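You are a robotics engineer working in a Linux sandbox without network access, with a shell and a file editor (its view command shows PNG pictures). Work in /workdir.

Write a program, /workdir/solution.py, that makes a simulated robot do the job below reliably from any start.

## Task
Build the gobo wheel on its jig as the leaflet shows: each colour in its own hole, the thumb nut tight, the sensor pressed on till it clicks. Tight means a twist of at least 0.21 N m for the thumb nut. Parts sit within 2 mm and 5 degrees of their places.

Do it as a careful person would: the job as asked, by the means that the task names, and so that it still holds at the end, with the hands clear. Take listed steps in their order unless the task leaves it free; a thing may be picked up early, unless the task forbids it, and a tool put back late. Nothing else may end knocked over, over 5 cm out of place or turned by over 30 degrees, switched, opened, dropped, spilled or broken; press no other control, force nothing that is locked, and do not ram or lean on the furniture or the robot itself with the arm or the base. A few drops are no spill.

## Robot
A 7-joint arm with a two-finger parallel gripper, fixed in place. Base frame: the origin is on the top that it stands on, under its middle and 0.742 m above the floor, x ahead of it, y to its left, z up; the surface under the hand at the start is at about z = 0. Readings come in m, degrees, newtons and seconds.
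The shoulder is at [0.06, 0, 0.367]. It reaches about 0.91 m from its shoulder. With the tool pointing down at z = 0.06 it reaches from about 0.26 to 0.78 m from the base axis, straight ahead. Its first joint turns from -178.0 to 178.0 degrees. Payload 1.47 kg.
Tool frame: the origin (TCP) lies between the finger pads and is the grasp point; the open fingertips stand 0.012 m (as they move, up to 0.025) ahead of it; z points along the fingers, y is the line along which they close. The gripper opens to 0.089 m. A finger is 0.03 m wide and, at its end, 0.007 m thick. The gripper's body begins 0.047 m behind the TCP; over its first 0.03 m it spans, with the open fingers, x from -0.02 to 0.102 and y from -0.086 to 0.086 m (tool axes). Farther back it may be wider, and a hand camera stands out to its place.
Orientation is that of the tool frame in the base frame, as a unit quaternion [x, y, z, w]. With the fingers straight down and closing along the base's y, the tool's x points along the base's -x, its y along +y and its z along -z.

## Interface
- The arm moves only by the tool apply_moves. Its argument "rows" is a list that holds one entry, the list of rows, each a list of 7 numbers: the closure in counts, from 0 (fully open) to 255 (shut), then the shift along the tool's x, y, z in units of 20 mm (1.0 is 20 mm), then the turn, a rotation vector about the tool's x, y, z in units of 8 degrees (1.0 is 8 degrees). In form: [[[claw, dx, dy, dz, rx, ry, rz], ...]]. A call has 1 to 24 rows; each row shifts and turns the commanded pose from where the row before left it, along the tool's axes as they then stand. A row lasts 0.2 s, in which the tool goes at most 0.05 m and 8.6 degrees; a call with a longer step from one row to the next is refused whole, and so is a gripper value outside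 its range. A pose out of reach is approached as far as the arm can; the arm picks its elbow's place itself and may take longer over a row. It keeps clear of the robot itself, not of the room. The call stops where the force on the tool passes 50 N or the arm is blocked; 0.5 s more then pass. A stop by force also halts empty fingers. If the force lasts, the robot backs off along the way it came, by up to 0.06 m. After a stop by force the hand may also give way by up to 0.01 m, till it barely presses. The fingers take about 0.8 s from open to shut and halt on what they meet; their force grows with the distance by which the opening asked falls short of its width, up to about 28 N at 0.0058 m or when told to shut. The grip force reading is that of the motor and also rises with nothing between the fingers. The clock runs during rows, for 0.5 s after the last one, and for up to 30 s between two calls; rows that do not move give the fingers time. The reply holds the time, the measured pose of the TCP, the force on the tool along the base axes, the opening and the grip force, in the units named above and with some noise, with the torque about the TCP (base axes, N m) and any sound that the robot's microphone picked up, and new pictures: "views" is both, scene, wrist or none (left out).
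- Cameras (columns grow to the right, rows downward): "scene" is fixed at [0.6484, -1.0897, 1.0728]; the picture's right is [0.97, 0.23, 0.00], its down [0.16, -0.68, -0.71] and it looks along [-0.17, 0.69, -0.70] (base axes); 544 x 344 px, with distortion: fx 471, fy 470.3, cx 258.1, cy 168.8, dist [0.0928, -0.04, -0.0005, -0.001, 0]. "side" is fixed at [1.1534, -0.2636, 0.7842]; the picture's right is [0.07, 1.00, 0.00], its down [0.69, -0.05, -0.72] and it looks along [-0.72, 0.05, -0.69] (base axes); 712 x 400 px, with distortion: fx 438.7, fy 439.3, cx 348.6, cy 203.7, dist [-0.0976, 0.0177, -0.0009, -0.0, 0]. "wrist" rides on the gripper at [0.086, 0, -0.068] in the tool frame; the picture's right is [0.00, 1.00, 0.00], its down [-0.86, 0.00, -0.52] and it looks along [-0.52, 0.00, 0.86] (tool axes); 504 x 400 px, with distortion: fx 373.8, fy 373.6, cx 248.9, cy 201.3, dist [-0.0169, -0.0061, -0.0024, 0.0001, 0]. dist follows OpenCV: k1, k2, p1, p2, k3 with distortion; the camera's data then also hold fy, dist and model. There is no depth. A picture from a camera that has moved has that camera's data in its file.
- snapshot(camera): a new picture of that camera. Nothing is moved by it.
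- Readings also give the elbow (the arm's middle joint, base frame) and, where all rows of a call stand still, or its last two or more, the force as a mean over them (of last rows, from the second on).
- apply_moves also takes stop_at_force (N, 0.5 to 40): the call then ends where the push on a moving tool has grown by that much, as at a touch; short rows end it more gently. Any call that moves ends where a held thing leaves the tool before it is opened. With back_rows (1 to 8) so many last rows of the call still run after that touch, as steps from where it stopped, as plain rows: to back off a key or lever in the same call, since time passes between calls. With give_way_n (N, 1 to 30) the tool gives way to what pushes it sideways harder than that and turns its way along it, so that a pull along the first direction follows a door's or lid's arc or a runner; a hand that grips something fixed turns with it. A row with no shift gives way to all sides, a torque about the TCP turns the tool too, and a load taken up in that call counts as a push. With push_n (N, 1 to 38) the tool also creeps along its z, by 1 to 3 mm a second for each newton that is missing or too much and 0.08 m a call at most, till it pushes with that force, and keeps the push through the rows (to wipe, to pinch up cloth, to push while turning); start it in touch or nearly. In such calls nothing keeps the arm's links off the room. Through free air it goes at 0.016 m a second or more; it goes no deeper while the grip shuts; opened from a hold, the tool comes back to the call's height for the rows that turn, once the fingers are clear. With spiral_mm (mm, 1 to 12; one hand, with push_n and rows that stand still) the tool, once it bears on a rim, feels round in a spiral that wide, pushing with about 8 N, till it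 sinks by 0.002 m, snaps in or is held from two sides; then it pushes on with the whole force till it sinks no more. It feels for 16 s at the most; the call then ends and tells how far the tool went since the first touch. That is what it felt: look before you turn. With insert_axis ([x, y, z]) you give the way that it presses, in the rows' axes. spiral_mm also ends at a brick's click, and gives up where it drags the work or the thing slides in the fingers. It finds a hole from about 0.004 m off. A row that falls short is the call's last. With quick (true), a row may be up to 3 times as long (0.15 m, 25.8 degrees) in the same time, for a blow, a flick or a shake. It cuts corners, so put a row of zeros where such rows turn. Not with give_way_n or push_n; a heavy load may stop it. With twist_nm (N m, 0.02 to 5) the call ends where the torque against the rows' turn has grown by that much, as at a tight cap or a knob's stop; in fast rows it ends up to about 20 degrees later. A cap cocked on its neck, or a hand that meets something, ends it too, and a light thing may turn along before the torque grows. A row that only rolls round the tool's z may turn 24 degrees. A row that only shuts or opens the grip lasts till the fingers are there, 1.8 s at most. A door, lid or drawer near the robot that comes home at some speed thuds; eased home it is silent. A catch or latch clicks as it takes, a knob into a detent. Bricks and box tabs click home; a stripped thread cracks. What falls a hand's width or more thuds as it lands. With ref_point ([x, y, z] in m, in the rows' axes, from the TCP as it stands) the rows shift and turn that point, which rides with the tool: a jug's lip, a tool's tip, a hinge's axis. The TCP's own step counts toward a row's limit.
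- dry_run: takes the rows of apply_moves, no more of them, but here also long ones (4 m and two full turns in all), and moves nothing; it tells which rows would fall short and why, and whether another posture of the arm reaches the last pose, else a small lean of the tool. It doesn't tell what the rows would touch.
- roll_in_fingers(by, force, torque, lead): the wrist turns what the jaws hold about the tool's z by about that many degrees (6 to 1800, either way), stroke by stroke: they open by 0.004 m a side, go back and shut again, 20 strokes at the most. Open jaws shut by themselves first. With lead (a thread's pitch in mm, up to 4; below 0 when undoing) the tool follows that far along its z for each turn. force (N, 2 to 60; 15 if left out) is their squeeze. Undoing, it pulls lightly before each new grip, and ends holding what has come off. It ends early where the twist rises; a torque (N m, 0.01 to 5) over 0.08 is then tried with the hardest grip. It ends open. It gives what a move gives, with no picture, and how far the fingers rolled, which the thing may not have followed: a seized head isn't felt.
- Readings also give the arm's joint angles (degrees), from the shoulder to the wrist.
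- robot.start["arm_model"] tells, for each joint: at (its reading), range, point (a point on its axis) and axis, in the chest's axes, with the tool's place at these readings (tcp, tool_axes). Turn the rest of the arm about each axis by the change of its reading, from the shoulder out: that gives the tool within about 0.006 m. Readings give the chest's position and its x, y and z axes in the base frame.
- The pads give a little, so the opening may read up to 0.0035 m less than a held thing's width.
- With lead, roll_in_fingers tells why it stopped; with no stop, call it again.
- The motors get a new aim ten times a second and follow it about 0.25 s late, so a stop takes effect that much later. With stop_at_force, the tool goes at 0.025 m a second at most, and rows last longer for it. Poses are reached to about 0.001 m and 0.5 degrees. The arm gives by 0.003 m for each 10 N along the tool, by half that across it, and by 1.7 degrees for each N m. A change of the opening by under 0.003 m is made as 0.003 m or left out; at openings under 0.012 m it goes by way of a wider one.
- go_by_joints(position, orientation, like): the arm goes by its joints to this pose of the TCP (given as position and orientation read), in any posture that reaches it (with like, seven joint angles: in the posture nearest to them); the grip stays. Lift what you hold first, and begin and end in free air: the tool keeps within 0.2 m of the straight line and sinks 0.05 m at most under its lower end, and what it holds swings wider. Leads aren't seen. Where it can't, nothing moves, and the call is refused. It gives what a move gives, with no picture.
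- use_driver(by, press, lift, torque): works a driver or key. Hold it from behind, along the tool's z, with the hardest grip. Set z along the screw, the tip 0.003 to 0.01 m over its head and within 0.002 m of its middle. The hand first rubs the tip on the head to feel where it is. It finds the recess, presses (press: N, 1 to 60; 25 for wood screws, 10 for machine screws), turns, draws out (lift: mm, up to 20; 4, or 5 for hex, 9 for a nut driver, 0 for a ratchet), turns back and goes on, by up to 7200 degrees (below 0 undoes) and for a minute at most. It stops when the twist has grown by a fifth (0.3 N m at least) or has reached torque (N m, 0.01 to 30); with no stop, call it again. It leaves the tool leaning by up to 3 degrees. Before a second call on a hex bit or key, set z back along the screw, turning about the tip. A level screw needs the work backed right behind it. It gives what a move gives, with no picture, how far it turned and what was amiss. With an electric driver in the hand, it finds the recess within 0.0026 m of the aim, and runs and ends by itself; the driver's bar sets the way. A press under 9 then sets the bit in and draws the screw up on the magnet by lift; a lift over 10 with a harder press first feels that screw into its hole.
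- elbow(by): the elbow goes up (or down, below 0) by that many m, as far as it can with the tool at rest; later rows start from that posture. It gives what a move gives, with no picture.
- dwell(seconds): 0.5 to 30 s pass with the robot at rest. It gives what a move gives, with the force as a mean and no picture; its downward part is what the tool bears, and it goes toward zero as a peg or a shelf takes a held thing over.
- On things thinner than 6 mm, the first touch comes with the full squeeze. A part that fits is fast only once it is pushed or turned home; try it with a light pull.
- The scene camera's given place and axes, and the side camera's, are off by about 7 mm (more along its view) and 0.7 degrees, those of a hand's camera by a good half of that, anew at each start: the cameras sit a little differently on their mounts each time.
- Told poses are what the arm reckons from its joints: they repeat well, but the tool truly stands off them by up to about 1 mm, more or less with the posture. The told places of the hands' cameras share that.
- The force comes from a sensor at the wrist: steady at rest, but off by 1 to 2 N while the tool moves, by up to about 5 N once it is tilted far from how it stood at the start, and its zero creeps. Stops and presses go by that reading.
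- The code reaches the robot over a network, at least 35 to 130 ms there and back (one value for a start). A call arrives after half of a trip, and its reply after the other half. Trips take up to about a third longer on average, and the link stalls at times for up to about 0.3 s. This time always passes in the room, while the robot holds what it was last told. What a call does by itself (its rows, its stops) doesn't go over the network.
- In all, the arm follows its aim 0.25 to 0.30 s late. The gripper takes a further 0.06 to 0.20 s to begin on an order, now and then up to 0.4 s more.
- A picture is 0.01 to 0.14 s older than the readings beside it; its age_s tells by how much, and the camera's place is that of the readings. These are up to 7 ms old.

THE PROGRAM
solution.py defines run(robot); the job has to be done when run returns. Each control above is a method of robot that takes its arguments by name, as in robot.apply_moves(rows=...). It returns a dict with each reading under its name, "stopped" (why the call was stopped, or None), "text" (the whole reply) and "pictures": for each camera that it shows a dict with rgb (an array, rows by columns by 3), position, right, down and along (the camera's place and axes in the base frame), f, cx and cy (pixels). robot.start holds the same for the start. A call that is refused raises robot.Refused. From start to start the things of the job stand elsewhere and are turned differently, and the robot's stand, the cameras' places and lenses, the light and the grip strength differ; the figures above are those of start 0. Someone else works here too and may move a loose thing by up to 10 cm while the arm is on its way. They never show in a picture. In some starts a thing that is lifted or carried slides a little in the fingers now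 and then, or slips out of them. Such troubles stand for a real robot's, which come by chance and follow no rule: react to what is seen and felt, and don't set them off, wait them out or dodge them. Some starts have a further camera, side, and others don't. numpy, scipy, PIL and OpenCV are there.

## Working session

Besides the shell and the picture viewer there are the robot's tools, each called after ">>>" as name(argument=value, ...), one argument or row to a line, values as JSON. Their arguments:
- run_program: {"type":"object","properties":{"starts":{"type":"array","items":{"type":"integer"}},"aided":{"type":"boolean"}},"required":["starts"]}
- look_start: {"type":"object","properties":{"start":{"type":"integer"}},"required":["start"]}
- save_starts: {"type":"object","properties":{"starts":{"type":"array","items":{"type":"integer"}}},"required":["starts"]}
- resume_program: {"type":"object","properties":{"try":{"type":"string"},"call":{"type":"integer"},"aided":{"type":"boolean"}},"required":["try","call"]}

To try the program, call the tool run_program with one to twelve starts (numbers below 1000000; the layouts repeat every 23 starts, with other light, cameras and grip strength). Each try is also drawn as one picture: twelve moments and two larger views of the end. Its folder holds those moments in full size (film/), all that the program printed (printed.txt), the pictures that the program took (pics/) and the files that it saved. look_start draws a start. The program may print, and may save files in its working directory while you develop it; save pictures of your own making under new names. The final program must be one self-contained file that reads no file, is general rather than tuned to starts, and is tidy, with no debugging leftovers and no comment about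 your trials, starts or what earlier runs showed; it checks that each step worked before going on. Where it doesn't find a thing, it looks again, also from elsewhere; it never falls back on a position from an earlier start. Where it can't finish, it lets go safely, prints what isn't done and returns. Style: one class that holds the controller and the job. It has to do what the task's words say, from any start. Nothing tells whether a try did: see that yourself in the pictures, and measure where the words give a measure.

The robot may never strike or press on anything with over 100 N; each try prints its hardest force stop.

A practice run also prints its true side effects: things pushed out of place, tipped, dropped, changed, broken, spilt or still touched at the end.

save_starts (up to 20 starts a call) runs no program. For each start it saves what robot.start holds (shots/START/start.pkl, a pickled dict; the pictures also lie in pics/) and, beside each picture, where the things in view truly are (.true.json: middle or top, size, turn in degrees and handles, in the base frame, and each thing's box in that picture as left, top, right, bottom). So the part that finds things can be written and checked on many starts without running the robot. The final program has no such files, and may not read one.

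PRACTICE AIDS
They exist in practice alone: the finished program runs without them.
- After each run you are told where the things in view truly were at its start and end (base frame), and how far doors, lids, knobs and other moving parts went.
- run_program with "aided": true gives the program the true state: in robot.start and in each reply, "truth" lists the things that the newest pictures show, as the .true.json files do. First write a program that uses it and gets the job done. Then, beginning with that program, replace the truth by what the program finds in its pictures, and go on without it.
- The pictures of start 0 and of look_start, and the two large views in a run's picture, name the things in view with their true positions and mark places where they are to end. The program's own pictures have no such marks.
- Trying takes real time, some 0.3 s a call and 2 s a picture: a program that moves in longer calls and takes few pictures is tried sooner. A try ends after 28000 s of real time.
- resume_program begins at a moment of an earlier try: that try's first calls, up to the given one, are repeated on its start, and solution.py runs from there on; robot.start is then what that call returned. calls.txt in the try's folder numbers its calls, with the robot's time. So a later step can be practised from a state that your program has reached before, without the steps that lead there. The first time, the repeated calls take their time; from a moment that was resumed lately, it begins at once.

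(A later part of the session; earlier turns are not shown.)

```bash
cd /workdir && cat src/c_plan.py src/z_dev.py; cat mk.sh build.sh show.py
```

```text
# ---------------------------------------------------------------- room for the hand

SHOULDER = np.array([0.06, 0.0, 0.367])
UPPER_ARM, FOREARM, WRIST_OFFSET, WRIST_TO_TCP = 0.298, 0.351, 0.076, 0.247
MOST_TWIST = 160.0


def bearing(point):
    """Distance and direction of a point from the arm's first axis."""
    x, y = point[0] - SHOULDER[0], point[1] - SHOULDER[1]
    return np.hypot(x, y), np.degrees(np.arctan2(y, x))


def pose_at(radius, direction, z, twist=0.0, tilt=0.0):
    """A hand pose about the arm's first axis; with no twist the camera is on the far side."""
    return np.array([*(SHOULDER[:2] + polar(radius, direction)), z, direction + twist, tilt])


def about_arm(pose):
    radius, direction = bearing(pose)
    return np.array([radius, direction, pose[2], wrapped(pose[3] - direction), pose[4]])


def pose_of(tool):
    return np.array([*tool[:3, 3], yaw_of(tool), np.degrees(np.arcsin(tool[2, 0]))])


def raised(pose, by):
    return pose + [0, 0, by, 0, 0]


def drawn_back(pose, by):
    return pose - np.r_[by * hand_frame(pose)[:3, 2], 0, 0]


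def looking_at(point, distance, twist, tilt):
    """The hand pose from which the wrist camera has a point a little above the picture's middle."""
    pose = np.array([0, 0, 0, bearing(point)[1] + twist, tilt])
    pose[:3] = point - moved(hand_frame(pose), [0.086 - 0.42 * distance, 0, -0.068 + 0.91 * distance])
    return pose


def swing(poses, shift, turn):
    """The poses, in steps no longer than given, of a swing about the arm's first axis."""
    steps = []
    for start, end in zip(poses, poses[1:]):
        a, b = about_arm(start), about_arm(end)
        change = b - a
        length = np.linalg.norm([change[0], np.radians(change[1]) * max(a[0], b[0]), change[2]])
        count = int(max(length / shift, np.hypot(change[1] + change[3], change[4]) / turn)) + 1
        steps += [pose_at(*(a + change * (i + 1) / count)) for i in range(count)]
    return np.array(steps)


def skin(xs, ys, zs):
    """Points on the faces of a box, about 12 mm apart."""
    axes = [np.linspace(low, high, int((high - low) / 12) + 2) for low, high in (xs, ys, zs)]
    return np.array([point for point in product(*axes)
                     if any(value in limits for value, limits in zip(point, (xs, ys, zs)))]) * MM


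HAND_BODY = np.vstack([skin((-25, 25), (-50, 50), (-90, -47)), skin((72, 108), (-24, 24), (-98, -58)),
                       skin((40, 75), (-8, 8), (-125, -100)), skin((-55, -33), (-20, 20), (-125, -85))])


def hand_points(opening):
    tip, half = fingertip(opening) / MM, opening / 2 / MM
    outline = [(half + out, tip - back) for out, back in
               ((0, 0), (7, 0), (0, 8), (8, 8), (0, 16), (9, 16), (0, 24), (14, 24), (14, 34), (22, 45))]
    outline += [(39 + 0.9 * half, -38)] + [(50 + 0.82 * half, z) for z in (-50, -64, -78, -90)]
    return np.vstack([np.array([(x, side * y, z) for x in np.linspace(-15, 15, 5)
                                for y, z in outline for side in (1, -1)]) * MM, HAND_BODY])


def unit(vectors):
    return vectors / np.linalg.norm(vectors, axis=-1, keepdims=True)


def arm_spheres(tools):
    """Spheres along wrist and forearm for each tool frame, their radii, and which frames are in reach.

    The arm picks its elbow's place itself, so the forearm is taken swung out to either side.
    """
    axis = tools[:, :3, 2]
    wrist = tools[:, :3, 3] - WRIST_TO_TCP * axis
    outward = (wrist - SHOULDER) * [1, 1, 0]
    joint = wrist - WRIST_OFFSET * unit(outward - (outward * axis).sum(1, keepdims=True) * axis)
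    span = np.linalg.norm(joint - SHOULDER, axis=1, keepdims=True)
    along = (joint - SHOULDER) / span
    upward = unit([0, 0, 1] - along[:, 2:] * along)
    foot = (span ** 2 + UPPER_ARM ** 2 - FOREARM ** 2) / (2 * span)
    bend = np.sqrt(np.maximum(UPPER_ARM ** 2 - foot ** 2, 0))
    centres = [tools[:, :3, 3] - back * axis for back in (0.115, 0.15, 0.19, 0.23, 0.27)]
    for side in (-0.7, 0, 0.7):
        elbow = SHOULDER + foot * along + bend * unit(upward + side * np.cross(along, upward))
        swung = joint + 0.04 * side * np.cross(along, upward)
        centres += [swung + share * (elbow - swung) for share in (0, 0.2, 0.4, 0.6)]
    twist = wrapped(np.degrees(np.arctan2(tools[:, 1, 0], tools[:, 0, 0]) - np.arctan2(*outward.T[1::-1])))
    in_reach = (span[:, 0] < UPPER_ARM + FOREARM - 0.004) & (np.abs(twist) < MOST_TWIST) & (
        np.linalg.norm(outward, axis=1) > 0.215)
    return np.stack(centres, 1), np.repeat([0.055, 0.065], [5, 12]), in_reach


def gaps(poses, points, solids, heights):
    """For each hand pose: its gap to each solid and to the table, its depth in unknown space, its reach."""
    tools = np.array([hand_frame(pose) for pose in poses])
    centres, radii, in_reach = arm_spheres(tools)
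    cloud = np.concatenate([points @ tools[:, :3, :3].transpose(0, 2, 1) + tools[:, None, :3, 3], centres], 1)
    radii = np.r_[np.zeros(len(points)), radii]
    result = np.full((len(poses), len(solids) + 1), 0.05)
    for column, corners in zip(result.T, solids):
        near = ((cloud > corners.min(0) - 0.05 - radii[:, None])
                & (cloud < corners.max(0) + 0.05 + radii[:, None])).all(2)
        which, point = np.nonzero(near)
        planes = ConvexHull(corners).equations
        np.minimum.at(column, which, (cloud[near] @ planes[:, :3].T + planes[:, 3]).max(1) - radii[point])
    lowest = cloud[..., 2] - radii
    result[:, -1] = lowest.min(1)
    unknown = sample(np.float32(heights), (cloud[..., :2] - REACH[0]) / MAP_CELL)
    return result, np.maximum(unknown - np.maximum(lowest, 0.015), 0).max(1), in_reach


def ways(start, goal):
    """Ways from one hand pose to another, the lowest and most direct first."""
    yield [start, goal]
    for z, pulled_in in product((0.1, 0.13, 0.16, 0.19, 0.23, 0.28, 0.34, 0.42), (False, True)):
        if z > min(start[2], goal[2]):
            corners = [about_arm(pose) for pose in (start, goal)]
            for corner in corners:
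                corner[2] = max(corner[2], z)
                corner[0] = np.clip(corner[0], 0.32, 0.62) if pulled_in else corner[0]
            yield [start, *(pose_at(*corner) for corner in corners), goal]


def grasp_pose(place, width, tips, turn, tilt):
    """The hand pose that takes a standing part; a leaning hand meets it with its fingers' low corners."""
    pose = np.array([0, 0, 0, yaw_of(place) + turn, tilt])
    off_middle = -11 * MM * np.clip(tilt / 30, -1, 1)
    height = tips + (15 * MM - abs(off_middle)) * abs(np.sin(np.radians(tilt)))
    pose[:3] = place[:3, 3] + [0, 0, height] - moved(hand_frame(pose), [off_middle, 0, fingertip(width)])
    return pose


# ---- development instrumentation (not in the final program)
import pickle as _pk, time as _time, functools as _ft
np.set_printoptions(precision=4, suppress=True, linewidth=220)
_B = GoboWheelBuilder
import builtins as _bi
_TR = []
def print(*a):
    _TR.append(" ".join(map(str, a)))
    if str(a[0]).startswith(("Stopped", "The gobo", "LOST")): _bi.print(*a)
_LOG = []
def _f(x):
    if isinstance(x, np.ndarray) and x.shape == (4, 4):
        return "<%.1f %.1f %.1f y%.1f t%.1f>" % (*(x[:3, 3] * 1000), yaw_of(x), np.degrees(np.arccos(min(1, abs(x[2, 2])))))
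    if isinstance(x, np.ndarray) and x.shape == (5,):
        return "(%.1f %.1f %.1f y%.1f t%.1f tw%.0f)" % (*(x[:3] * 1000), x[3], x[4], about_arm(x)[3])
    if isinstance(x, SimpleNamespace):
        return "view" if hasattr(x, "rgb") else "{" + " ".join(f"{k}={_f(v)}" for k, v in vars(x).items()) + "}"
    if isinstance(x, float): return "%.4f" % x
    if isinstance(x, (list, tuple)) and len(x) > 4: return f"[{len(x)}]"
    if isinstance(x, (list, tuple)): return "[" + " ".join(map(_f, x)) + "]"
    return str(x)[:150]
def _trace(name, after=None):
    inner = getattr(_B, name, None)
    if inner is None: return
    def outer(self, *a, **k):
        t0 = _time.process_time()
        r = inner(self, *a, **k)
        print("%6.1f" % self.reply["time_s"], name, *[_f(x) for x in a if not callable(x)], "->", _f(r), after(self) if after else "", "cpu%.1f" % (_time.process_time() - t0))
        return r
    setattr(_B, name, outer)
_pos = lambda s: _f(pose_of(s.tool)) + " F" + str(s.reply["contact_force"]) + " o%.1f" % (s.opening * 1000)
_trace("travel", lambda s: "q" + str([round(q) for q in s.reply["joint angles"]]))
_trace("feel", lambda s: _pos(s) + (" foot%.1f" % (s.foot_above_seat() * 1000) if s.held else ""))
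for _n in ("note_grip", "check_grip"): _trace(_n, lambda s: _f(s.held) + " o%.1f" % (s.opening * 1000))
_trace("follow_carrier", lambda s: _f(np.linalg.inv(s.jig) @ s.fitted["carrier"]))
_trace("study_table", lambda s: f"jig {_f(s.jig)} mount {s.mount[:3,3]*1000} {Rotation.from_matrix(s.mount[:3,:3]).as_rotvec(degrees=True)} white {s.white}\n" + " ".join(f"{n}{_f(p)}" for n, p in s.loose.items()))
for _n in ("find_parts", "search", "take_up", "set_aside", "lower_onto_seat", "let_go", "sits_right", "unwind", "recover", "rescue"): _trace(_n)
def _log_fit(self, name, view, seen):
    free, _ = fit([view], PARTS[name].edges, seen, HELD_DOUBT, reaches=(3, 2, 2))
    base = self.fitted["carrier"] if name in HOLES else self.jig
    want = frame(*moved(base, PARTS[name].seat * [1, 1, 0])[:2], PARTS[name].seat[2], yaw_of(self.jig))
    print("   FIT", name, _f(np.linalg.inv(want) @ seen), "free", _f(np.linalg.inv(want) @ free), "shows %.2f %.2f" % (shows([view], PARTS[name].edges, seen), shows([view], PARTS[name].edges, free)))
_B.log_fit = _log_fit
_look = _B.look
def _look2(self):
    v = _look(self)
    _LOG.append(dict(t=self.reply["time_s"], pic=self.reply["pictures"]["wrist"], tool=self.tool, opening=self.opening, mount=self.mount, truth=self.reply.get("truth"),
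                     held=self.held and dict(vars(self.held)), loose=dict(self.loose), fitted=dict(self.fitted), jig=self.jig, leaflet=self.leaflet, white=self.white))
    return v
_B.look = _look2
_take = _B.take
def _take2(self, reply, aim=None):
    if reply.get("heard"): print("   HEARD", reply["heard"], reply["time_s"])
    if reply.get("stopped") and "as much as was asked" not in reply["stopped"]: print("   STOPPED", reply["stopped"], reply["time_s"])
    return _take(self, reply, aim)
_B.take = _take2
def run(robot):
    try:
        GoboWheelBuilder(robot).build()
    finally:
        _pk.dump(_LOG, open("log.pkl", "wb")); open("trace.txt", "w").write("\n".join(_TR) + "\n")
#!/bin/bash
cd /workdir && cat src/[a-y]_*.py src/z_dev.py > solution.py && ./build.sh && python3 -c "import solution"
#!/bin/bash
cd /workdir && cat src/[a-y]_*.py > ${1:-core.py}
import sys,pickle
from t_common import *
def views(run):
    out=[]
    for d in pickle.load(open(f'runs/{run}/log.pkl','rb')):
        v=make_view(d['pic']); v.camera=v.camera@d['mount']; v=covered(v,[moved(d['tool'],s) for s in finger_solids(d['opening'])],1); out.append((d,v))
    return out
def overlay(d,v):
    im=bgr(v)
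    if d['jig'] is not None and 'carrier' not in d['fitted']: draw(v,moved(d['jig'],JIG_EDGES[:,:3]),im,(255,0,255))
    for n,p in d['loose'].items(): draw(v,moved(p,PARTS[n].edges[::2,:3]),im,(0,255,0))
    for n,p in d['fitted'].items(): draw(v,moved(p,PARTS[n].edges[::2,:3]),im,(255,255,0))
    if d['held']: draw(v,moved(d['tool']@d['held']['grip'],PARTS[d['held']['name']].edges[::2,:3]),im,(0,0,255))
    cv2.putText(im,'%.0f'%d['t'],(3,18),0,.6,(0,0,255),2); return im
if __name__=='__main__':
    t0,t1=float(sys.argv[2]),float(sys.argv[3]); V=[x for x in views(sys.argv[1]) if t0<=x[0]['t']<=t1][:12]
    mont([overlay(*x) for x in V],'v/a.png',min(4,len(V)),float(sys.argv[4]) if len(sys.argv)>4 else .9)
```

```bash
cd /workdir && cat src/d_job.py
```

```text
# ---------------------------------------------------------------- the controller and the job

class GoboWheelBuilder:
    """Drives the arm, keeps track of the things on the table and works through the leaflet's steps."""

    def __init__(self, robot):
        self.robot = robot
        self.claw = 0
        self.mount = np.eye(4)          # correction to the wrist camera's told place
        self.jig = self.leaflet = self.white = self.bare = None
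        self.heights = np.zeros(level_grid(*REACH, MAP_CELL).shape[:2])
        self.loose = {}                 # name: where the part was last seen
        self.fitted = {}                # name: where the part sits on the jig
        self.held = None
        self.take(robot.start)

    # ------------------------------------------------------------ moving

    def take(self, reply, aim=None):
        """Notes a reply.  Rows count from the commanded pose, which readings show only with some scatter."""
        self.reply, self.opening = reply, reply["opening"]
        self.tool = np.eye(4)
        self.tool[:3, :3] = Rotation.from_quat(reply["orientation"]).as_matrix()
        self.tool[:3, 3] = reply["position"]
        miss = np.linalg.inv(self.tool if aim is None else aim) @ self.tool
        if aim is None or reply["stopped"] or np.linalg.norm(miss[:3, 3]) > 0.003:
            self.aim = self.tool
        else:
            self.aim = aim @ nudge(0.3 * np.r_[miss[:3, 3], Rotation.from_matrix(miss[:3, :3]).as_rotvec()])
        return reply

    def rows_through(self, tools):
        rows = []
        for before, after in zip([self.aim, *tools], tools):
            step = np.linalg.inv(before) @ after
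            turn = Rotation.from_matrix(step[:3, :3]).as_rotvec(degrees=True)
            rows.append([self.claw, *(step[:3, 3] / 0.02).tolist(), *(turn / 8).tolist()])
        return rows

    def follow(self, tools, **options):
        """Moves through the tool frames, one to a row; tells why it was stopped, if it was."""
        for first in range(0, len(tools), 24):
            batch = tools[first:first + 24]
            if self.take(self.robot.apply_moves(rows=[self.rows_through(batch)], **options), batch[-1])["stopped"]:
                return self.reply["stopped"]
        return None

    def straight(self, pose, step=0.02, **options):
        change = np.linalg.inv(self.aim) @ hand_frame(pose)
        change = np.r_[change[:3, 3], Rotation.from_matrix(change[:3, :3]).as_rotvec()]
        count = int(max(np.linalg.norm(change[:3]) / step, np.degrees(np.linalg.norm(change[3:])) / 6)) + 1
        return self.follow([self.aim @ nudge(change * (i + 1) / count) for i in range(count)], **options)

    def feel(self, pose, force=5.0):
        """Goes slowly toward a pose; true if something was touched on the way."""
        return bool(self.straight(pose, step=0.004, stop_at_force=force))

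    def rise(self, by):
        self.straight(raised(pose_of(self.aim), by), step=0.012)

    def set_jaws(self, opening):
        """Opens to about that width; 0 grips as hard as the hand can."""
        self.claw = round(np.interp(opening / MM, [0, 16.1, 29.9, 46.9, 68, 88.9], [255, 210, 170, 120, 60, 0]))
        self.follow([self.aim])

    def solids(self, but=None):
        """The known things as convex solids in the base frame."""
        things = [(self.jig, JIG_SOLIDS), (self.leaflet, [LEAFLET_SOLID])]
        things += [(place, PARTS[name].solids) for name, place in {**self.loose, **self.fitted}.items()
                   if name != but]
        return STAND_SOLIDS + [moved(place, solid) for place, solids in things if place is not None
                               for solid in solids]

    def room(self, poses, opening=None, but=None, cargo=False):
        points = hand_points(self.opening if opening is None else opening)
        if cargo and self.held:
            corners = np.vstack(PARTS[self.held.name].solids)
            points = np.vstack([points, *(moved(self.held.grip, corners * [k, k, 1]) for k in (1, 0.7, 0.4, 0.1))])
        return gaps(poses, points, self.solids(but), self.heights)

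    def crowding(self, poses, opening=None, but=None, least=0.002):
        """A cost for each hand pose: low with room to spare, infinite if it doesn't fit or is out of reach."""
        gap, unknown, in_reach = self.room(poses, opening, but)
        cost = (np.maximum(0.012 - gap[:, :-1], 0) ** 2).sum(1) / 0.004 ** 2 + unknown / 0.005
        cost += np.array([(about_arm(pose)[3] / 90) ** 2 for pose in poses])
        return np.where(in_reach & (gap[:, :-1].min(1) > least) & (gap[:, -1] > 0), cost, np.inf)

    def route(self, goal):
        """The lowest way to a hand pose that keeps clear of things, or None."""
        start, options = pose_of(self.aim), []
        ends, unknown_at_ends, _ = self.room([start, goal], cargo=True)
        wanted = np.minimum(ends.min(0) - 0.002, 0.02)
        for way in ways(start, goal):
            gap, unknown, in_reach = self.room(swing(way, 0.012, 5), cargo=True)
            if in_reach[3:].all() and (gap.min(0) > np.minimum(wanted, 0.004)).all():
                options.append((max((wanted - gap.min(0)).max(), unknown.max() - unknown_at_ends.max()), way))
                if options[-1][0] <= 0:
                    break
        return min(options, key=lambda option: option[0])[1] if options else None

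    def travel(self, goal, then=None):
        """Goes to a hand pose, if the arm can get there and on to a further one."""
        way = self.route(goal)
        if way is None:
            return False
        coarse = swing(way + ([] if then is None else [then]), 0.15, 30)
        coarse = coarse[np.unique(np.linspace(0, len(coarse) - 1, 24).round().astype(int))]
        if "fall short" in self.robot.dry_run(rows=[self.rows_through([hand_frame(p) for p in coarse])])["text"]:
            return False
        if self.follow([hand_frame(pose) for pose in swing(way, 0.04, 8)]) and not self.held:
            self.rise(0.05)
        return np.linalg.norm(self.tool[:3, 3] - goal[:3]) < 0.01

    def travel_to_best(self, poses, costs, lead_in=lambda pose: pose):
        """Goes to the lead-in of the cheapest pose that can be reached; gives its index, or None."""
        for index in np.argsort(costs)[:12]:
            if np.isfinite(costs[index]) and self.travel(lead_in(poses[index]), poses[index]):
                return index
        return None

    def unwind(self):
        """Rises and brings the arm into its plain upright posture."""
        self.straight(np.r_[self.tool[:2, 3], max(self.tool[2, 3], 0.45), pose_of(self.tool)[3:]], step=0.04)
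        direction = np.clip(bearing(self.tool[:3, 3])[1], -90, 90)
        goal = hand_frame(pose_at(0.45, direction, 0.45, tilt=10))
        self.take(self.robot.go_by_joints(position=goal[:3, 3].tolist(), like=[direction, -10, 0, 100, 0, 70, 0],
                                          orientation=Rotation.from_matrix(goal[:3, :3]).as_quat().tolist()))

    # ------------------------------------------------------------ looking

    def look(self):
        """A wrist picture taken at rest, with the fingers struck out."""
        self.follow([self.aim], views="wrist")
        view = make_view(self.reply["pictures"]["wrist"])
        view.camera = view.camera @ self.mount
        return covered(view, [moved(self.tool, solid) for solid in finger_solids(self.opening)], 1)

    def look_at(self, point, distance, twist=0.0, tilt=15.0):
        """A picture of a point from as near the given side as the arm has room for, or None."""
        choices = np.array(list(product((1, 1.25, 1.6), range(-120, 121, 30), (-15, 0, 15, 31, 45))))
        poses = [looking_at(point, distance * further, turn, lean) for further, turn, lean in choices]
        costs = self.crowding(poses, least=0.015) * 0.1 + np.abs(choices - [1, twist, tilt]) @ [4, 1 / 30, 1 / 20]
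        return None if self.travel_to_best(poses, costs) is None else self.look()

    def survey(self, offset=0.0):
        """Pictures of the whole table in reach, from well above everything on it."""
        self.set_jaws(0.089)
        inner = [pose_at(0.45, direction + offset, 0.42, tilt=10) for direction in range(-90, 91, 45)]
        outer = [pose_at(0.62, direction - offset, 0.42, tilt=31) for direction in range(85, -86, -34)]
        return [self.look() for pose in inner + outer if self.travel(pose)]

    def study_table(self):
        """Finds jig, leaflet and parts, and sets the camera's mount right on the jig."""
        views = []
        for offset in (0, 17, -17):
            views += self.survey(offset)
            clear = [covered(view, STAND_SOLIDS) for view in views]
            (jig, jig_score), (leaflet, leaflet_score) = find_jig(clear), find_leaflet(clear)
            if jig_score > 0.38 and leaflet_score > 0.35:
                break
        else:
            raise RuntimeError("the jig or the leaflet was not found")
        self.jig, self.leaflet, self.white = jig, leaflet, paper_white(clear, leaflet)

        close = [self.look_at(jig[:3, 3] + [0, 0, 0.04], 0.27, twist, tilt)
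                 for twist, tilt in ((-90, 15), (0, 15), (90, 15))]
        close.append(self.look_at(jig[:3, 3] + [0, 0, 0.05], 0.19, 0, 0))
        close = [covered(view, STAND_SOLIDS) for view in close if view]
        self.jig, self.mount = fit(close, JIG_EDGES, jig, (4, 4, 0, 0, 0, 2), (3, 3, 3, 0.5, 0.5, 0.5),
                                   reaches=(9, 6, 4, 3, 2, 2))
        for view in views + close:
            view.camera = view.camera @ self.mount
        if shows(close, JIG_EDGES, self.jig) < 0.45:
            raise RuntimeError("the jig does not look as expected")

        self.find_parts(views)
        known = self.solids()
        near_jig = np.vstack([moved(self.jig, ring(radius, 0, count=60)[:, :3]) for radius in (140, 170, 200)])
        colours = [colour_at(covered(view, known), near_jig) for view in close]
        self.heights, self.bare = map_table(views, known, np.median(colours, 0) + 1)

    def find_parts(self, views):
        """Notes the loose parts that the views show, and gives their names."""
        names = [name for name in STEPS if name not in self.fitted and not (self.held and self.held.name == name)]
        fixed = STAND_SOLIDS + [moved(self.leaflet, LEAFLET_SOLID)] + [moved(self.jig, each) for each in JIG_SOLIDS]
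        fixed += [moved(place, each) for name, place in self.fitted.items() for each in PARTS[name].solids]
        found = [sight for view in views
                 for sight in sightings(covered(view, fixed, 1), names, self.white, self.loose)]
        places = {name: sight.place for name, sight in identify(found, names, self.loose).items()}
        self.loose.update(places)
        return set(places)

    def search(self, name):
        """Looks for a part around its last known place, from two sides, and then all over the table."""
        self.set_jaws(0.089)
        if name in self.loose:
            spot = self.loose[name][:3, 3]
            for twist in (-30, 30):
                view = self.look_at(spot, 0.42, twist)
                if view and name in self.find_parts([view]):
                    return
            del self.loose[name]
        for offset in (17, 0):
            if name in self.find_parts(self.survey(offset)):
                return
        raise RuntimeError(f"{name} was not found")

    # ------------------------------------------------------------ taking parts

    def seat_poses(self, name, grip):
        """The hand poses that bring a part, held in that way, to its seat, and their costs."""
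        base = self.fitted["carrier"] if name in HOLES else self.jig
        seat = frame(*moved(base, PARTS[name].seat * [1, 1, 0])[:2], PARTS[name].seat[2], yaw_of(self.jig))
        poses = [pose_of(seat @ frame(yaw=turn) @ np.linalg.inv(grip))
                 for turn in range(0, 360, PARTS[name].period or 10)]
        return poses, self.crowding(poses, self.held.width + 0.007 if self.held else 0.046, least=0.0)

    def grasps(self, name):
        """The ways to take a part: hand pose, width, opening, whether it can go on the jig so, and cost."""
        place, found = self.loose[name], []
        for (width, tips, turns), tilt in product(PARTS[name].grips, (0, 12, -12, 22, -22, 32, -32, 42, 50)):
            if tilt and min((each.cost for each in found), default=np.inf) < 10 + abs(tilt) / 5:
                continue
            poses = [grasp_pose(place, width, tips, turn, tilt) for turn in turns]
            onward = np.full(len(poses), 10 + abs(tilt) / 5)
            for i, pose in enumerate(poses if not tilt else []):
                grip = np.linalg.inv(hand_frame(pose)) @ place
                onward[i] = min(self.seat_poses(name, grip)[1].min() / 2, 10) if PARTS[name].period == 360 else 0
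            for spare, penalty in ((0.016, 0), (0.008, 2)):
                costs = np.maximum(*(self.crowding([drawn_back(pose, back) for pose in poses], width + spare, name)
                                     for back in (0, 0.035)))
                found += [SimpleNamespace(pose=pose, width=width, opening=width + spare, direct=more < 10,
                                          cost=cost + more + penalty)
                          for pose, cost, more in zip(poses, costs, onward) if np.isfinite(cost)]
        return found

    def take_up(self, name):
        """One attempt to grip a part and lift it; gives the grasp, or None."""
        if name not in self.loose:
            self.search(name)
        for distance in (0.12, 0.036):
            before, grasps = self.loose[name], self.grasps(name)
            if not grasps:
                raise RuntimeError(f"there is no room to take {name}")
            if distance < 0.1:
                self.set_jaws(min(grasps, key=lambda each: each.cost).opening)
            index = self.travel_to_best([each.pose for each in grasps], [each.cost for each in grasps],
                                        lambda pose: drawn_back(pose, distance))
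            if index is None:
                raise RuntimeError(f"{name} is out of reach")
            grasp = grasps[index]
            if abs(self.opening - grasp.opening) > 0.003 and distance < 0.1:
                self.set_jaws(grasp.opening)
            if name not in self.find_parts([self.look()]):
                self.rise(0.04)
                self.search(name)
                return None
        place = self.loose[name]
        if not PARTS[name].period:
            place = frame(*place[:3, 3], yaw_of(before))
        turned = wrapped(yaw_of(place) - yaw_of(before), PARTS[name].period or 360)
        if apart(place, before) > 0.005 or abs(turned) > 8:
            return None
        pose = grasp.pose + np.r_[place[:3, 3] - before[:3, 3], turned, 0]
        self.straight(drawn_back(pose, 0.03))
        if not self.feel(pose):
            self.set_jaws(0)
            if abs(self.opening - grasp.width) < 0.003 and self.note_grip(name, grasp.width, place):
                self.rise(0.04)
                return grasp
            self.set_jaws(grasp.opening)
        self.straight(drawn_back(pose, 0.04))
        return None

    def note_grip(self, name, width, place):
        """Measures how the part, still standing, sits between the closed fingers; false if it isn't the part."""
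        view, shape = self.look(), PARTS[name]
        place, _ = fit([view], shape.edges, place, (2, 2, 0, 0, 0, 3 * bool(shape.period)), reaches=(8, 5, 3, 2))
        colour = colour_at(view, moved(place, shape.probe)) / self.white
        if shows([view], shape.edges, place) < 0.3 or (name in HOLES and rules_out(name, colour)):
            return False
        seen, _ = fit([view], shape.edges, place, HELD_DOUBT, reaches=(3, 2, 2))
        to_tool = np.linalg.inv(self.tool)
        self.held = SimpleNamespace(name=name, width=width, grip=to_tool @ place, seen=to_tool @ seen)
        del self.loose[name]
        return True

    def still_held(self):
        return abs(self.opening - self.held.width) < 0.004

    def check_grip(self, view):
        """Follows a part that has slid in the fingers; false if it is no longer seen there."""
        held, edges = self.held, PARTS[self.held.name].edges
        start = self.tool @ held.seen
        spots = start[:3, 3] + [self.tool[:3, :3] @ [x, 0, z] * MM for x in range(-14, 15) for z in range(-6, 15)]
        level = np.eye(4)
        level[:3, :3] = start[:3, :3]
        turns = [nudge(np.r_[0, 0, 0, self.tool[:3, 1] * np.radians(angle)]) @ level for angle in range(-36, 37, 4)]
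        found, _ = best_place(support([view], edges, spots, turns), spots, turns)
        fits = [fit([view], edges, each, HELD_DOUBT, reaches=(3, 2, 2))[0] for each in (start, found)]
        scores = [shows([view], edges, each) for each in fits]
        seen = np.linalg.inv(self.tool) @ fits[int(scores[1] > scores[0] + 0.05)]
        held.grip, held.seen = seen @ np.linalg.inv(held.seen) @ held.grip, seen
        return max(scores) > 0.4

    def let_go(self):
        """Opens a little and draws straight back; gives where the part was left."""
        held, self.held = self.held, None
        place = self.tool @ held.grip
        self.set_jaws(held.width + 0.007)
        self.straight(drawn_back(pose_of(self.aim), 0.036), step=0.012)
        return place

    def set_aside(self):
        """Stands the held part on a bare spot of the table from which it is easy to take."""
        name, grid = self.held.name, level_grid(*REACH, MAP_CELL)
        free = np.uint8(self.bare)
        for corners in self.solids():
            cv2.fillConvexPoly(free, cv2.convexHull(np.int32(np.round((corners[:, :2] - REACH[0]) / MAP_CELL))), 0)
        spare = cv2.distanceTransform(free, cv2.DIST_L2, 5) * MAP_CELL - PARTS[name].radius
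        radius = np.linalg.norm(grid[..., :2] - SHOULDER[:2], axis=2)
        spots = grid[::2, ::2][((spare > 0.04) & (radius > 0.3) & (radius < 0.64))[::2, ::2]]
        spots = spots[np.argsort(np.linalg.norm(spots - self.tool[:3, 3], axis=1))[:150]]
        poses = []
        for spot in spots:
            level = pose_of(frame(*spot) @ np.linalg.inv(self.held.grip))
            poses.append(pose_of(frame(*spot, bearing(spot)[1] - level[3]) @ np.linalg.inv(self.held.grip)))
        costs = self.crowding(poses, self.held.width + 0.016, least=0.0) + np.arange(len(poses)) / 30 if poses else []
        index = self.travel_to_best(poses, costs, lambda pose: raised(pose, 0.03))
        if index is None or not self.still_held():
            return False
        self.feel(raised(poses[index], -0.012), 4)
        place = self.let_go()
        self.loose[name] = frame(*place[:2, 3], 0.0, yaw_of(place))
        return True

    def pick(self, name):
        """Takes a part in a way in which it can go on the jig, moving it to a better spot first if need be."""
        for _ in range(8):
            grasp = self.take_up(name)
            if grasp and (grasp.direct or not self.set_aside()):
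                return
        raise RuntimeError(f"{name} could not be gripped")

    # ------------------------------------------------------------ fitting parts

    def follow_carrier(self, view):
        """Measures the carrier anew, as it has some play on its drive pin."""
        hiding = [moved(place, solid) for name, place in self.fitted.items() if name != "carrier"
                  for solid in PARTS[name].solids]
        if self.held:
            hiding += [moved(self.tool @ self.held.grip, solid) for solid in PARTS[self.held.name].solids]
        self.fitted["carrier"], _ = fit([covered(view, hiding, 2)], CARRIER_EDGES, self.fitted["carrier"],
                                        (1, 1, 0, 0, 0, 2), reaches=(6, 4, 2, 2))

    def foot_above_seat(self):
        return (self.tool @ self.held.grip)[2, 3] - PARTS[self.held.name].seat[2]

    def lower_onto_seat(self, name):
        """Lines the held part up over its seat and lowers it by feel; true once it sits."""
        hover = (0.017 if name in HOLES else 0.014 if name == "sensor" else 0.116 - PARTS[name].seat[2])
        rest = 0.009 if name == "nut" else 0.001 if name == "sensor" else 0.0
        poses, costs = self.seat_poses(name, self.held.grip)
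        index = self.travel_to_best(poses, costs, lambda pose: raised(pose, hover))
        for attempt in range(3):
            if index is None or not self.still_held():
                return False
            view = self.look()
            if not self.check_grip(view):
                return False
            if name in HOLES:
                self.follow_carrier(view)
            poses, costs = self.seat_poses(name, self.held.grip)
            pose = poses[index]
            if not np.isfinite(costs[index]):
                return False
            self.straight(raised(pose, hover - 0.003))
            self.feel(raised(pose, rest - 0.003), 4)
            if self.foot_above_seat() > rest + 0.0025 and attempt:
                self.follow([self.aim] * 2, push_n=6, spiral_mm=3)
                self.feel(raised(pose_of(self.aim), -self.foot_above_seat() + rest - 0.003), 4)
            if self.foot_above_seat() < rest + 0.0025:
                return True
            self.straight(raised(pose, hover), step=0.01)
        return False

    def sits_right(self, name, place):
        """Looks whether a part that has been let go sits where it belongs, and notes it if so."""
        view, shape = self.look(), PARTS[name]
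        seen, _ = fit([view], shape.edges, frame(*place[:2, 3], shape.seat[2], yaw_of(place)),
                      (1.5, 1.5, 0, 0, 0, 3 * bool(shape.period)))
        self.fitted[name] = seen
        self.log_fit(name, view, seen)
        return True

    def tighten_nut(self):
        for _ in range(8):
            self.take(self.robot.roll_in_fingers(by=720, force=20, torque=0.3, lead=1.5))
            if self.reply["stopped"]:
                break
        self.claw = 125
        print("nut", self.reply["stopped"], self.tool[2, 3])

    def press_sensor(self):
        top = self.fitted["sensor"][:3, 3] + [0, 0, 0.021]
        self.set_jaws(0)
        pose = np.r_[top + [0, 0, fingertip(0.0)], pose_of(self.aim)[3], 0]
        self.straight(raised(pose, 0.008))
        self.feel(raised(pose, -0.003), 4)
        for force in (15, 25, 32, 38):
            self.follow([self.aim] * 4, push_n=force)
            print("press", force, self.reply["contact_force"], self.reply.get("heard"), self.tool[2, 3])
            if "snap" in self.reply["text"]:
                break
        self.rise(0.04)

    def fit_part(self, name):
        for _ in range(5):
            self.pick(name)
            if self.lower_onto_seat(name):
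                if name == "nut":
                    self.tighten_nut()
                if self.sits_right(name, self.let_go()):
                    if name == "sensor":
                        self.press_sensor()
                    return
            elif self.still_held():
                self.set_aside()
            else:
                print("LOST", name)
                self.held = None
                self.rise(0.05)
        raise RuntimeError(f"{name} could not be fitted")

    def build(self):
        try:
            self.unwind()
            self.study_table()
            for name in STEPS:
                self.fit_part(name)
            print("The gobo wheel is built.")
        except (RuntimeError, self.robot.Refused) as trouble:
            print(f"Stopped: {trouble}. Not done: {', '.join(name for name in STEPS if name not in self.fitted)}.")
        self.rise(0.1)


def run(robot):
    GoboWheelBuilder(robot).build()
```

```bash
cd /workdir && ls runs/012_start0 && grep -n "" runs/012_start0/trace.txt | tail -70 | cut -c1-220
```

```text
calls.txt
film
film.png
log.pkl
pics
printed.txt
solution.py
trace.txt
237: 589.0 find_parts [view] -> {'nut', 'sensor'}  cpu0.5
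238: 592.7 feel (651.4 -43.8 29.0 y340.0 t0.0 tw-16) -> False (651.4 -43.8 28.0 y-20.0 t0.0 tw-16) F[-0.1, -0.2, 0.4] o44.9 cpu0.0
239: 594.8 note_grip nut 0.0292 <651.4 -43.8 0.0 y0.0 t0.0> -> True {name=nut width=0.0292 grip=<-0.3 0.3 29.2 y-20.0 t0.1> seen=<0.4 0.3 28.5 y-20.0 t0.4>} o28.8 cpu0.1
240: 596.4 take_up nut -> {pose=(651.3 -43.9 29.0 y340.0 t0.0 tw-16) width=0.0292 opening=0.0452 direct=True cost=0.0306}  cpu1.9
241: 599.7 travel (405.4 -96.2 145.2 y-40.1 t0.0 tw-25) (405.4 -96.2 126.2 y-40.1 t0.0 tw-25) -> True q[45, 1, -60, 152, 2, 28, 23] cpu0.2
242: 600.5 check_grip view -> True {name=nut width=0.0292 grip=<-0.1 0.4 29.2 y-20.0 t0.5> seen=<0.6 0.4 28.6 y-20.0 t0.4>} o28.8 cpu0.1
243: 602.9 feel (405.1 -95.8 132.2 y-40.1 t0.5 tw-25) 4 -> True (404.6 -95.8 135.6 y-40.0 t0.6 tw-24) F[0.1, -0.5, 0.5] o28.8 foot9.4 cpu0.0
244: 602.9 lower_onto_seat nut -> True  cpu0.4
245:   STOPPED the twist at the wrist rose to the torque asked for 768.1
246:nut the twist at the wrist rose to the torque asked for 0.129
247: 770.6 let_go -> <404.4 -95.8 99.8 y-32.9 t1.2>  cpu0.0
248:   FIT nut <-0.4 -0.3 0.0 y17.1 t0.0> free <0.4 -0.3 1.2 y17.1 t0.5> shows 0.99 0.99
249: 771.5 sits_right nut <404.4 -95.8 99.8 y-32.9 t1.2> -> True  cpu0.1
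250: 773.6 travel (607.6 -121.7 157.8 y-13.6 t0.0 tw-1) (607.6 -121.7 37.8 y-13.6 t0.0 tw-1) -> True q[-8, 30, -5, 106, 3, 45, -1] cpu0.0
251: 774.5 find_parts [view] -> {'sensor'}  cpu0.4
252: 778.1 travel (607.9 -121.7 73.8 y346.6 t0.0 tw-1) (607.9 -121.7 37.8 y346.6 t0.0 tw-1) -> True q[-9, 40, -4, 106, 4, 34, -2] cpu0.0
253: 779.8 find_parts [view] -> {'sensor'}  cpu0.2
254: 783.1 feel (607.8 -121.8 37.8 y346.4 t0.0 tw-1) -> False (608.4 -122.2 38.1 y-13.7 t0.1 tw-1) F[-0.1, -0.5, 0.9] o36.3 cpu0.0
255: 785.3 note_grip sensor 0.0195 <607.8 -121.8 0.0 y76.4 t0.0> -> False None o20.0 cpu0.0
256: 788.0 take_up sensor -> None  cpu1.1
257: 789.5 travel (607.8 -121.8 157.8 y346.4 t0.0 tw-1) (607.8 -121.8 37.8 y346.4 t0.0 tw-1) -> True q[-8, 30, -5, 107, 3, 44, -1] cpu0.0
258: 790.3 find_parts [view] -> {'sensor'}  cpu0.3
259: 793.0 travel (607.4 -122.4 73.8 y346.6 t0.0 tw-1) (607.4 -122.4 37.8 y346.6 t0.0 tw-1) -> True q[-9, 40, -4, 106, 5, 34, -3] cpu0.0
260: 793.9 find_parts [view] -> {'sensor'}  cpu0.3
261: 797.3 feel (607.3 -122.5 37.8 y345.1 t0.0 tw-2) -> False (607.4 -122.5 37.4 y-14.7 t-0.0 tw-2) F[0.1, -0.3, 1.3] o34.8 cpu0.0
262: 799.4 note_grip sensor 0.0195 <607.3 -122.5 0.0 y75.1 t0.0> -> False None o20.0 cpu0.1
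263: 802.0 take_up sensor -> None  cpu1.0
264: 803.5 travel (607.3 -122.5 157.8 y345.1 t0.0 tw-2) (607.3 -122.5 37.8 y345.1 t0.0 tw-2) -> True q[-8, 30, -6, 107, 4, 44, 0] cpu0.0
265: 804.4 find_parts [view] -> {'sensor'}  cpu0.4
266: 807.3 travel (607.1 -123.1 73.8 y346.4 t0.0 tw-1) (607.1 -123.1 37.8 y346.4 t0.0 tw-1) -> True q[-9, 40, -4, 106, 4, 35, -2] cpu0.0
267: 808.1 find_parts [view] -> {'sensor'}  cpu0.2
268: 811.5 feel (607.1 -123.1 37.8 y345.0 t0.0 tw-2) -> False (607.5 -122.9 37.7 y-15.1 t0.2 tw-2) F[0.2, -0.2, 1.2] o34.8 cpu0.0
269: 813.6 note_grip sensor 0.0195 <607.1 -123.1 0.0 y75.0 t0.0> -> False None o20.0 cpu0.1
270: 816.3 take_up sensor -> None  cpu1.2
271: 817.7 travel (607.1 -123.1 157.8 y345.0 t0.0 tw-2) (607.1 -123.1 37.8 y345.0 t0.0 tw-2) -> True q[-8, 30, -6, 106, 4, 44, 0] cpu0.0
272: 818.6 find_parts [view] -> {'sensor'}  cpu0.4
273: 821.4 travel (607.0 -123.7 73.8 y344.4 t0.0 tw-3) (607.0 -123.7 37.8 y344.4 t0.0 tw-3) -> True q[-8, 40, -4, 106, 5, 34, 0] cpu0.0
274: 822.2 find_parts [view] -> {'sensor'}  cpu0.4
275: 825.8 feel (606.9 -123.8 37.8 y344.7 t0.0 tw-3) -> False (607.3 -123.7 36.9 y-15.2 t0.2 tw-2) F[-0.1, -0.5, 1.2] o34.8 cpu0.0
276: 827.9 note_grip sensor 0.0195 <606.9 -123.8 0.0 y74.7 t0.0> -> False None o20.0 cpu0.1
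277: 830.4 take_up sensor -> None  cpu1.3
278: 831.9 travel (606.9 -123.8 157.8 y344.7 t0.0 tw-3) (606.9 -123.8 37.8 y344.7 t0.0 tw-3) -> True q[-8, 30, -6, 106, 4, 44, 0] cpu0.0
279: 832.8 find_parts [view] -> {'sensor'}  cpu0.3
280: 835.5 travel (606.6 -124.5 73.8 y345.4 t0.0 tw-2) (606.6 -124.5 37.8 y345.4 t0.0 tw-2) -> True q[-9, 40, -4, 106, 5, 35, -2] cpu0.0
281: 836.3 find_parts [view] -> {'sensor'}  cpu0.2
282: 839.7 feel (606.8 -124.5 37.8 y344.1 t0.0 tw-3) -> False (606.3 -124.4 36.7 y-15.7 t-0.1 tw-3) F[-0.2, -0.9, 0.9] o34.8 cpu0.0
283: 842.2 note_grip sensor 0.0195 <606.8 -124.5 0.0 y74.1 t0.0> -> False None o20.0 cpu0.1
284: 844.6 take_up sensor -> None  cpu0.9
285: 846.0 travel (606.8 -124.5 157.8 y344.1 t0.0 tw-3) (606.8 -124.5 37.8 y344.1 t0.0 tw-3) -> True q[-8, 30, -6, 106, 4, 44, 1] cpu0.0
286: 846.9 find_parts [view] -> {'sensor'}  cpu0.5
287: 849.8 travel (605.8 -125.0 73.8 y346.0 t0.0 tw-1) (605.8 -125.0 37.8 y346.0 t0.0 tw-1) -> True q[-9, 40, -4, 106, 5, 35, -2] cpu0.0
288: 850.6 find_parts [view] -> {'sensor'}  cpu0.3
289: 854.1 feel (606.5 -125.3 37.8 y344.3 t0.0 tw-3) -> False (606.4 -125.0 37.9 y-15.5 t-0.1 tw-3) F[0.0, -0.5, 1.0] o34.8 cpu0.0
290: 856.2 note_grip sensor 0.0195 <606.5 -125.3 0.0 y74.3 t0.0> -> False None o20.0 cpu0.1
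291: 858.5 take_up sensor -> None  cpu1.2
292: 860.0 travel (606.5 -125.3 157.8 y344.3 t0.0 tw-3) (606.5 -125.3 37.8 y344.3 t0.0 tw-3) -> True q[-8, 30, -6, 107, 4, 44, 0] cpu0.0
293: 860.9 find_parts [view] -> {'sensor'}  cpu0.4
294: 863.9 travel (606.3 -125.7 73.8 y345.3 t0.0 tw-2) (606.3 -125.7 37.8 y345.3 t0.0 tw-2) -> True q[-8, 40, -5, 106, 5, 34, -1] cpu0.0
295: 864.7 find_parts [view] -> {'sensor'}  cpu0.3
296: 868.2 feel (606.1 -125.7 37.8 y344.2 t0.0 tw-3) -> False (605.7 -125.7 38.2 y-15.5 t-0.2 tw-3) F[0.2, -0.6, 1.0] o34.8 cpu0.0
297: 870.3 note_grip sensor 0.0195 <606.1 -125.7 0.0 y74.2 t0.0> -> False None o20.0 cpu0.1
298: 872.6 take_up sensor -> None  cpu1.2
299: 874.1 travel (606.1 -125.7 157.8 y344.2 t0.0 tw-3) (606.1 -125.7 37.8 y344.2 t0.0 tw-3) -> True q[-8, 30, -6, 106, 4, 45, 0] cpu0.0
300: 875.0 find_parts [view] -> {'sensor'}  cpu0.4
301: 877.8 travel (606.0 -126.4 73.8 y344.6 t0.0 tw-2) (606.0 -126.4 37.8 y344.6 t0.0 tw-2) -> True q[-9, 40, -5, 106, 5, 35, -1] cpu0.0
302: 878.6 find_parts [view] -> {'sensor'}  cpu0.4
303: 882.1 feel (606.0 -126.7 37.8 y344.0 t0.0 tw-3) -> False (605.9 -126.2 37.4 y-16.1 t-0.3 tw-3) F[0.4, -0.6, 0.9] o34.8 cpu0.0
304: 884.3 note_grip sensor 0.0195 <606.0 -126.7 0.0 y74.0 t0.0> -> False None o20.0 cpu0.0
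305: 886.8 take_up sensor -> None  cpu1.2
306:Stopped: sensor could not be gripped. Not done: sensor.
```

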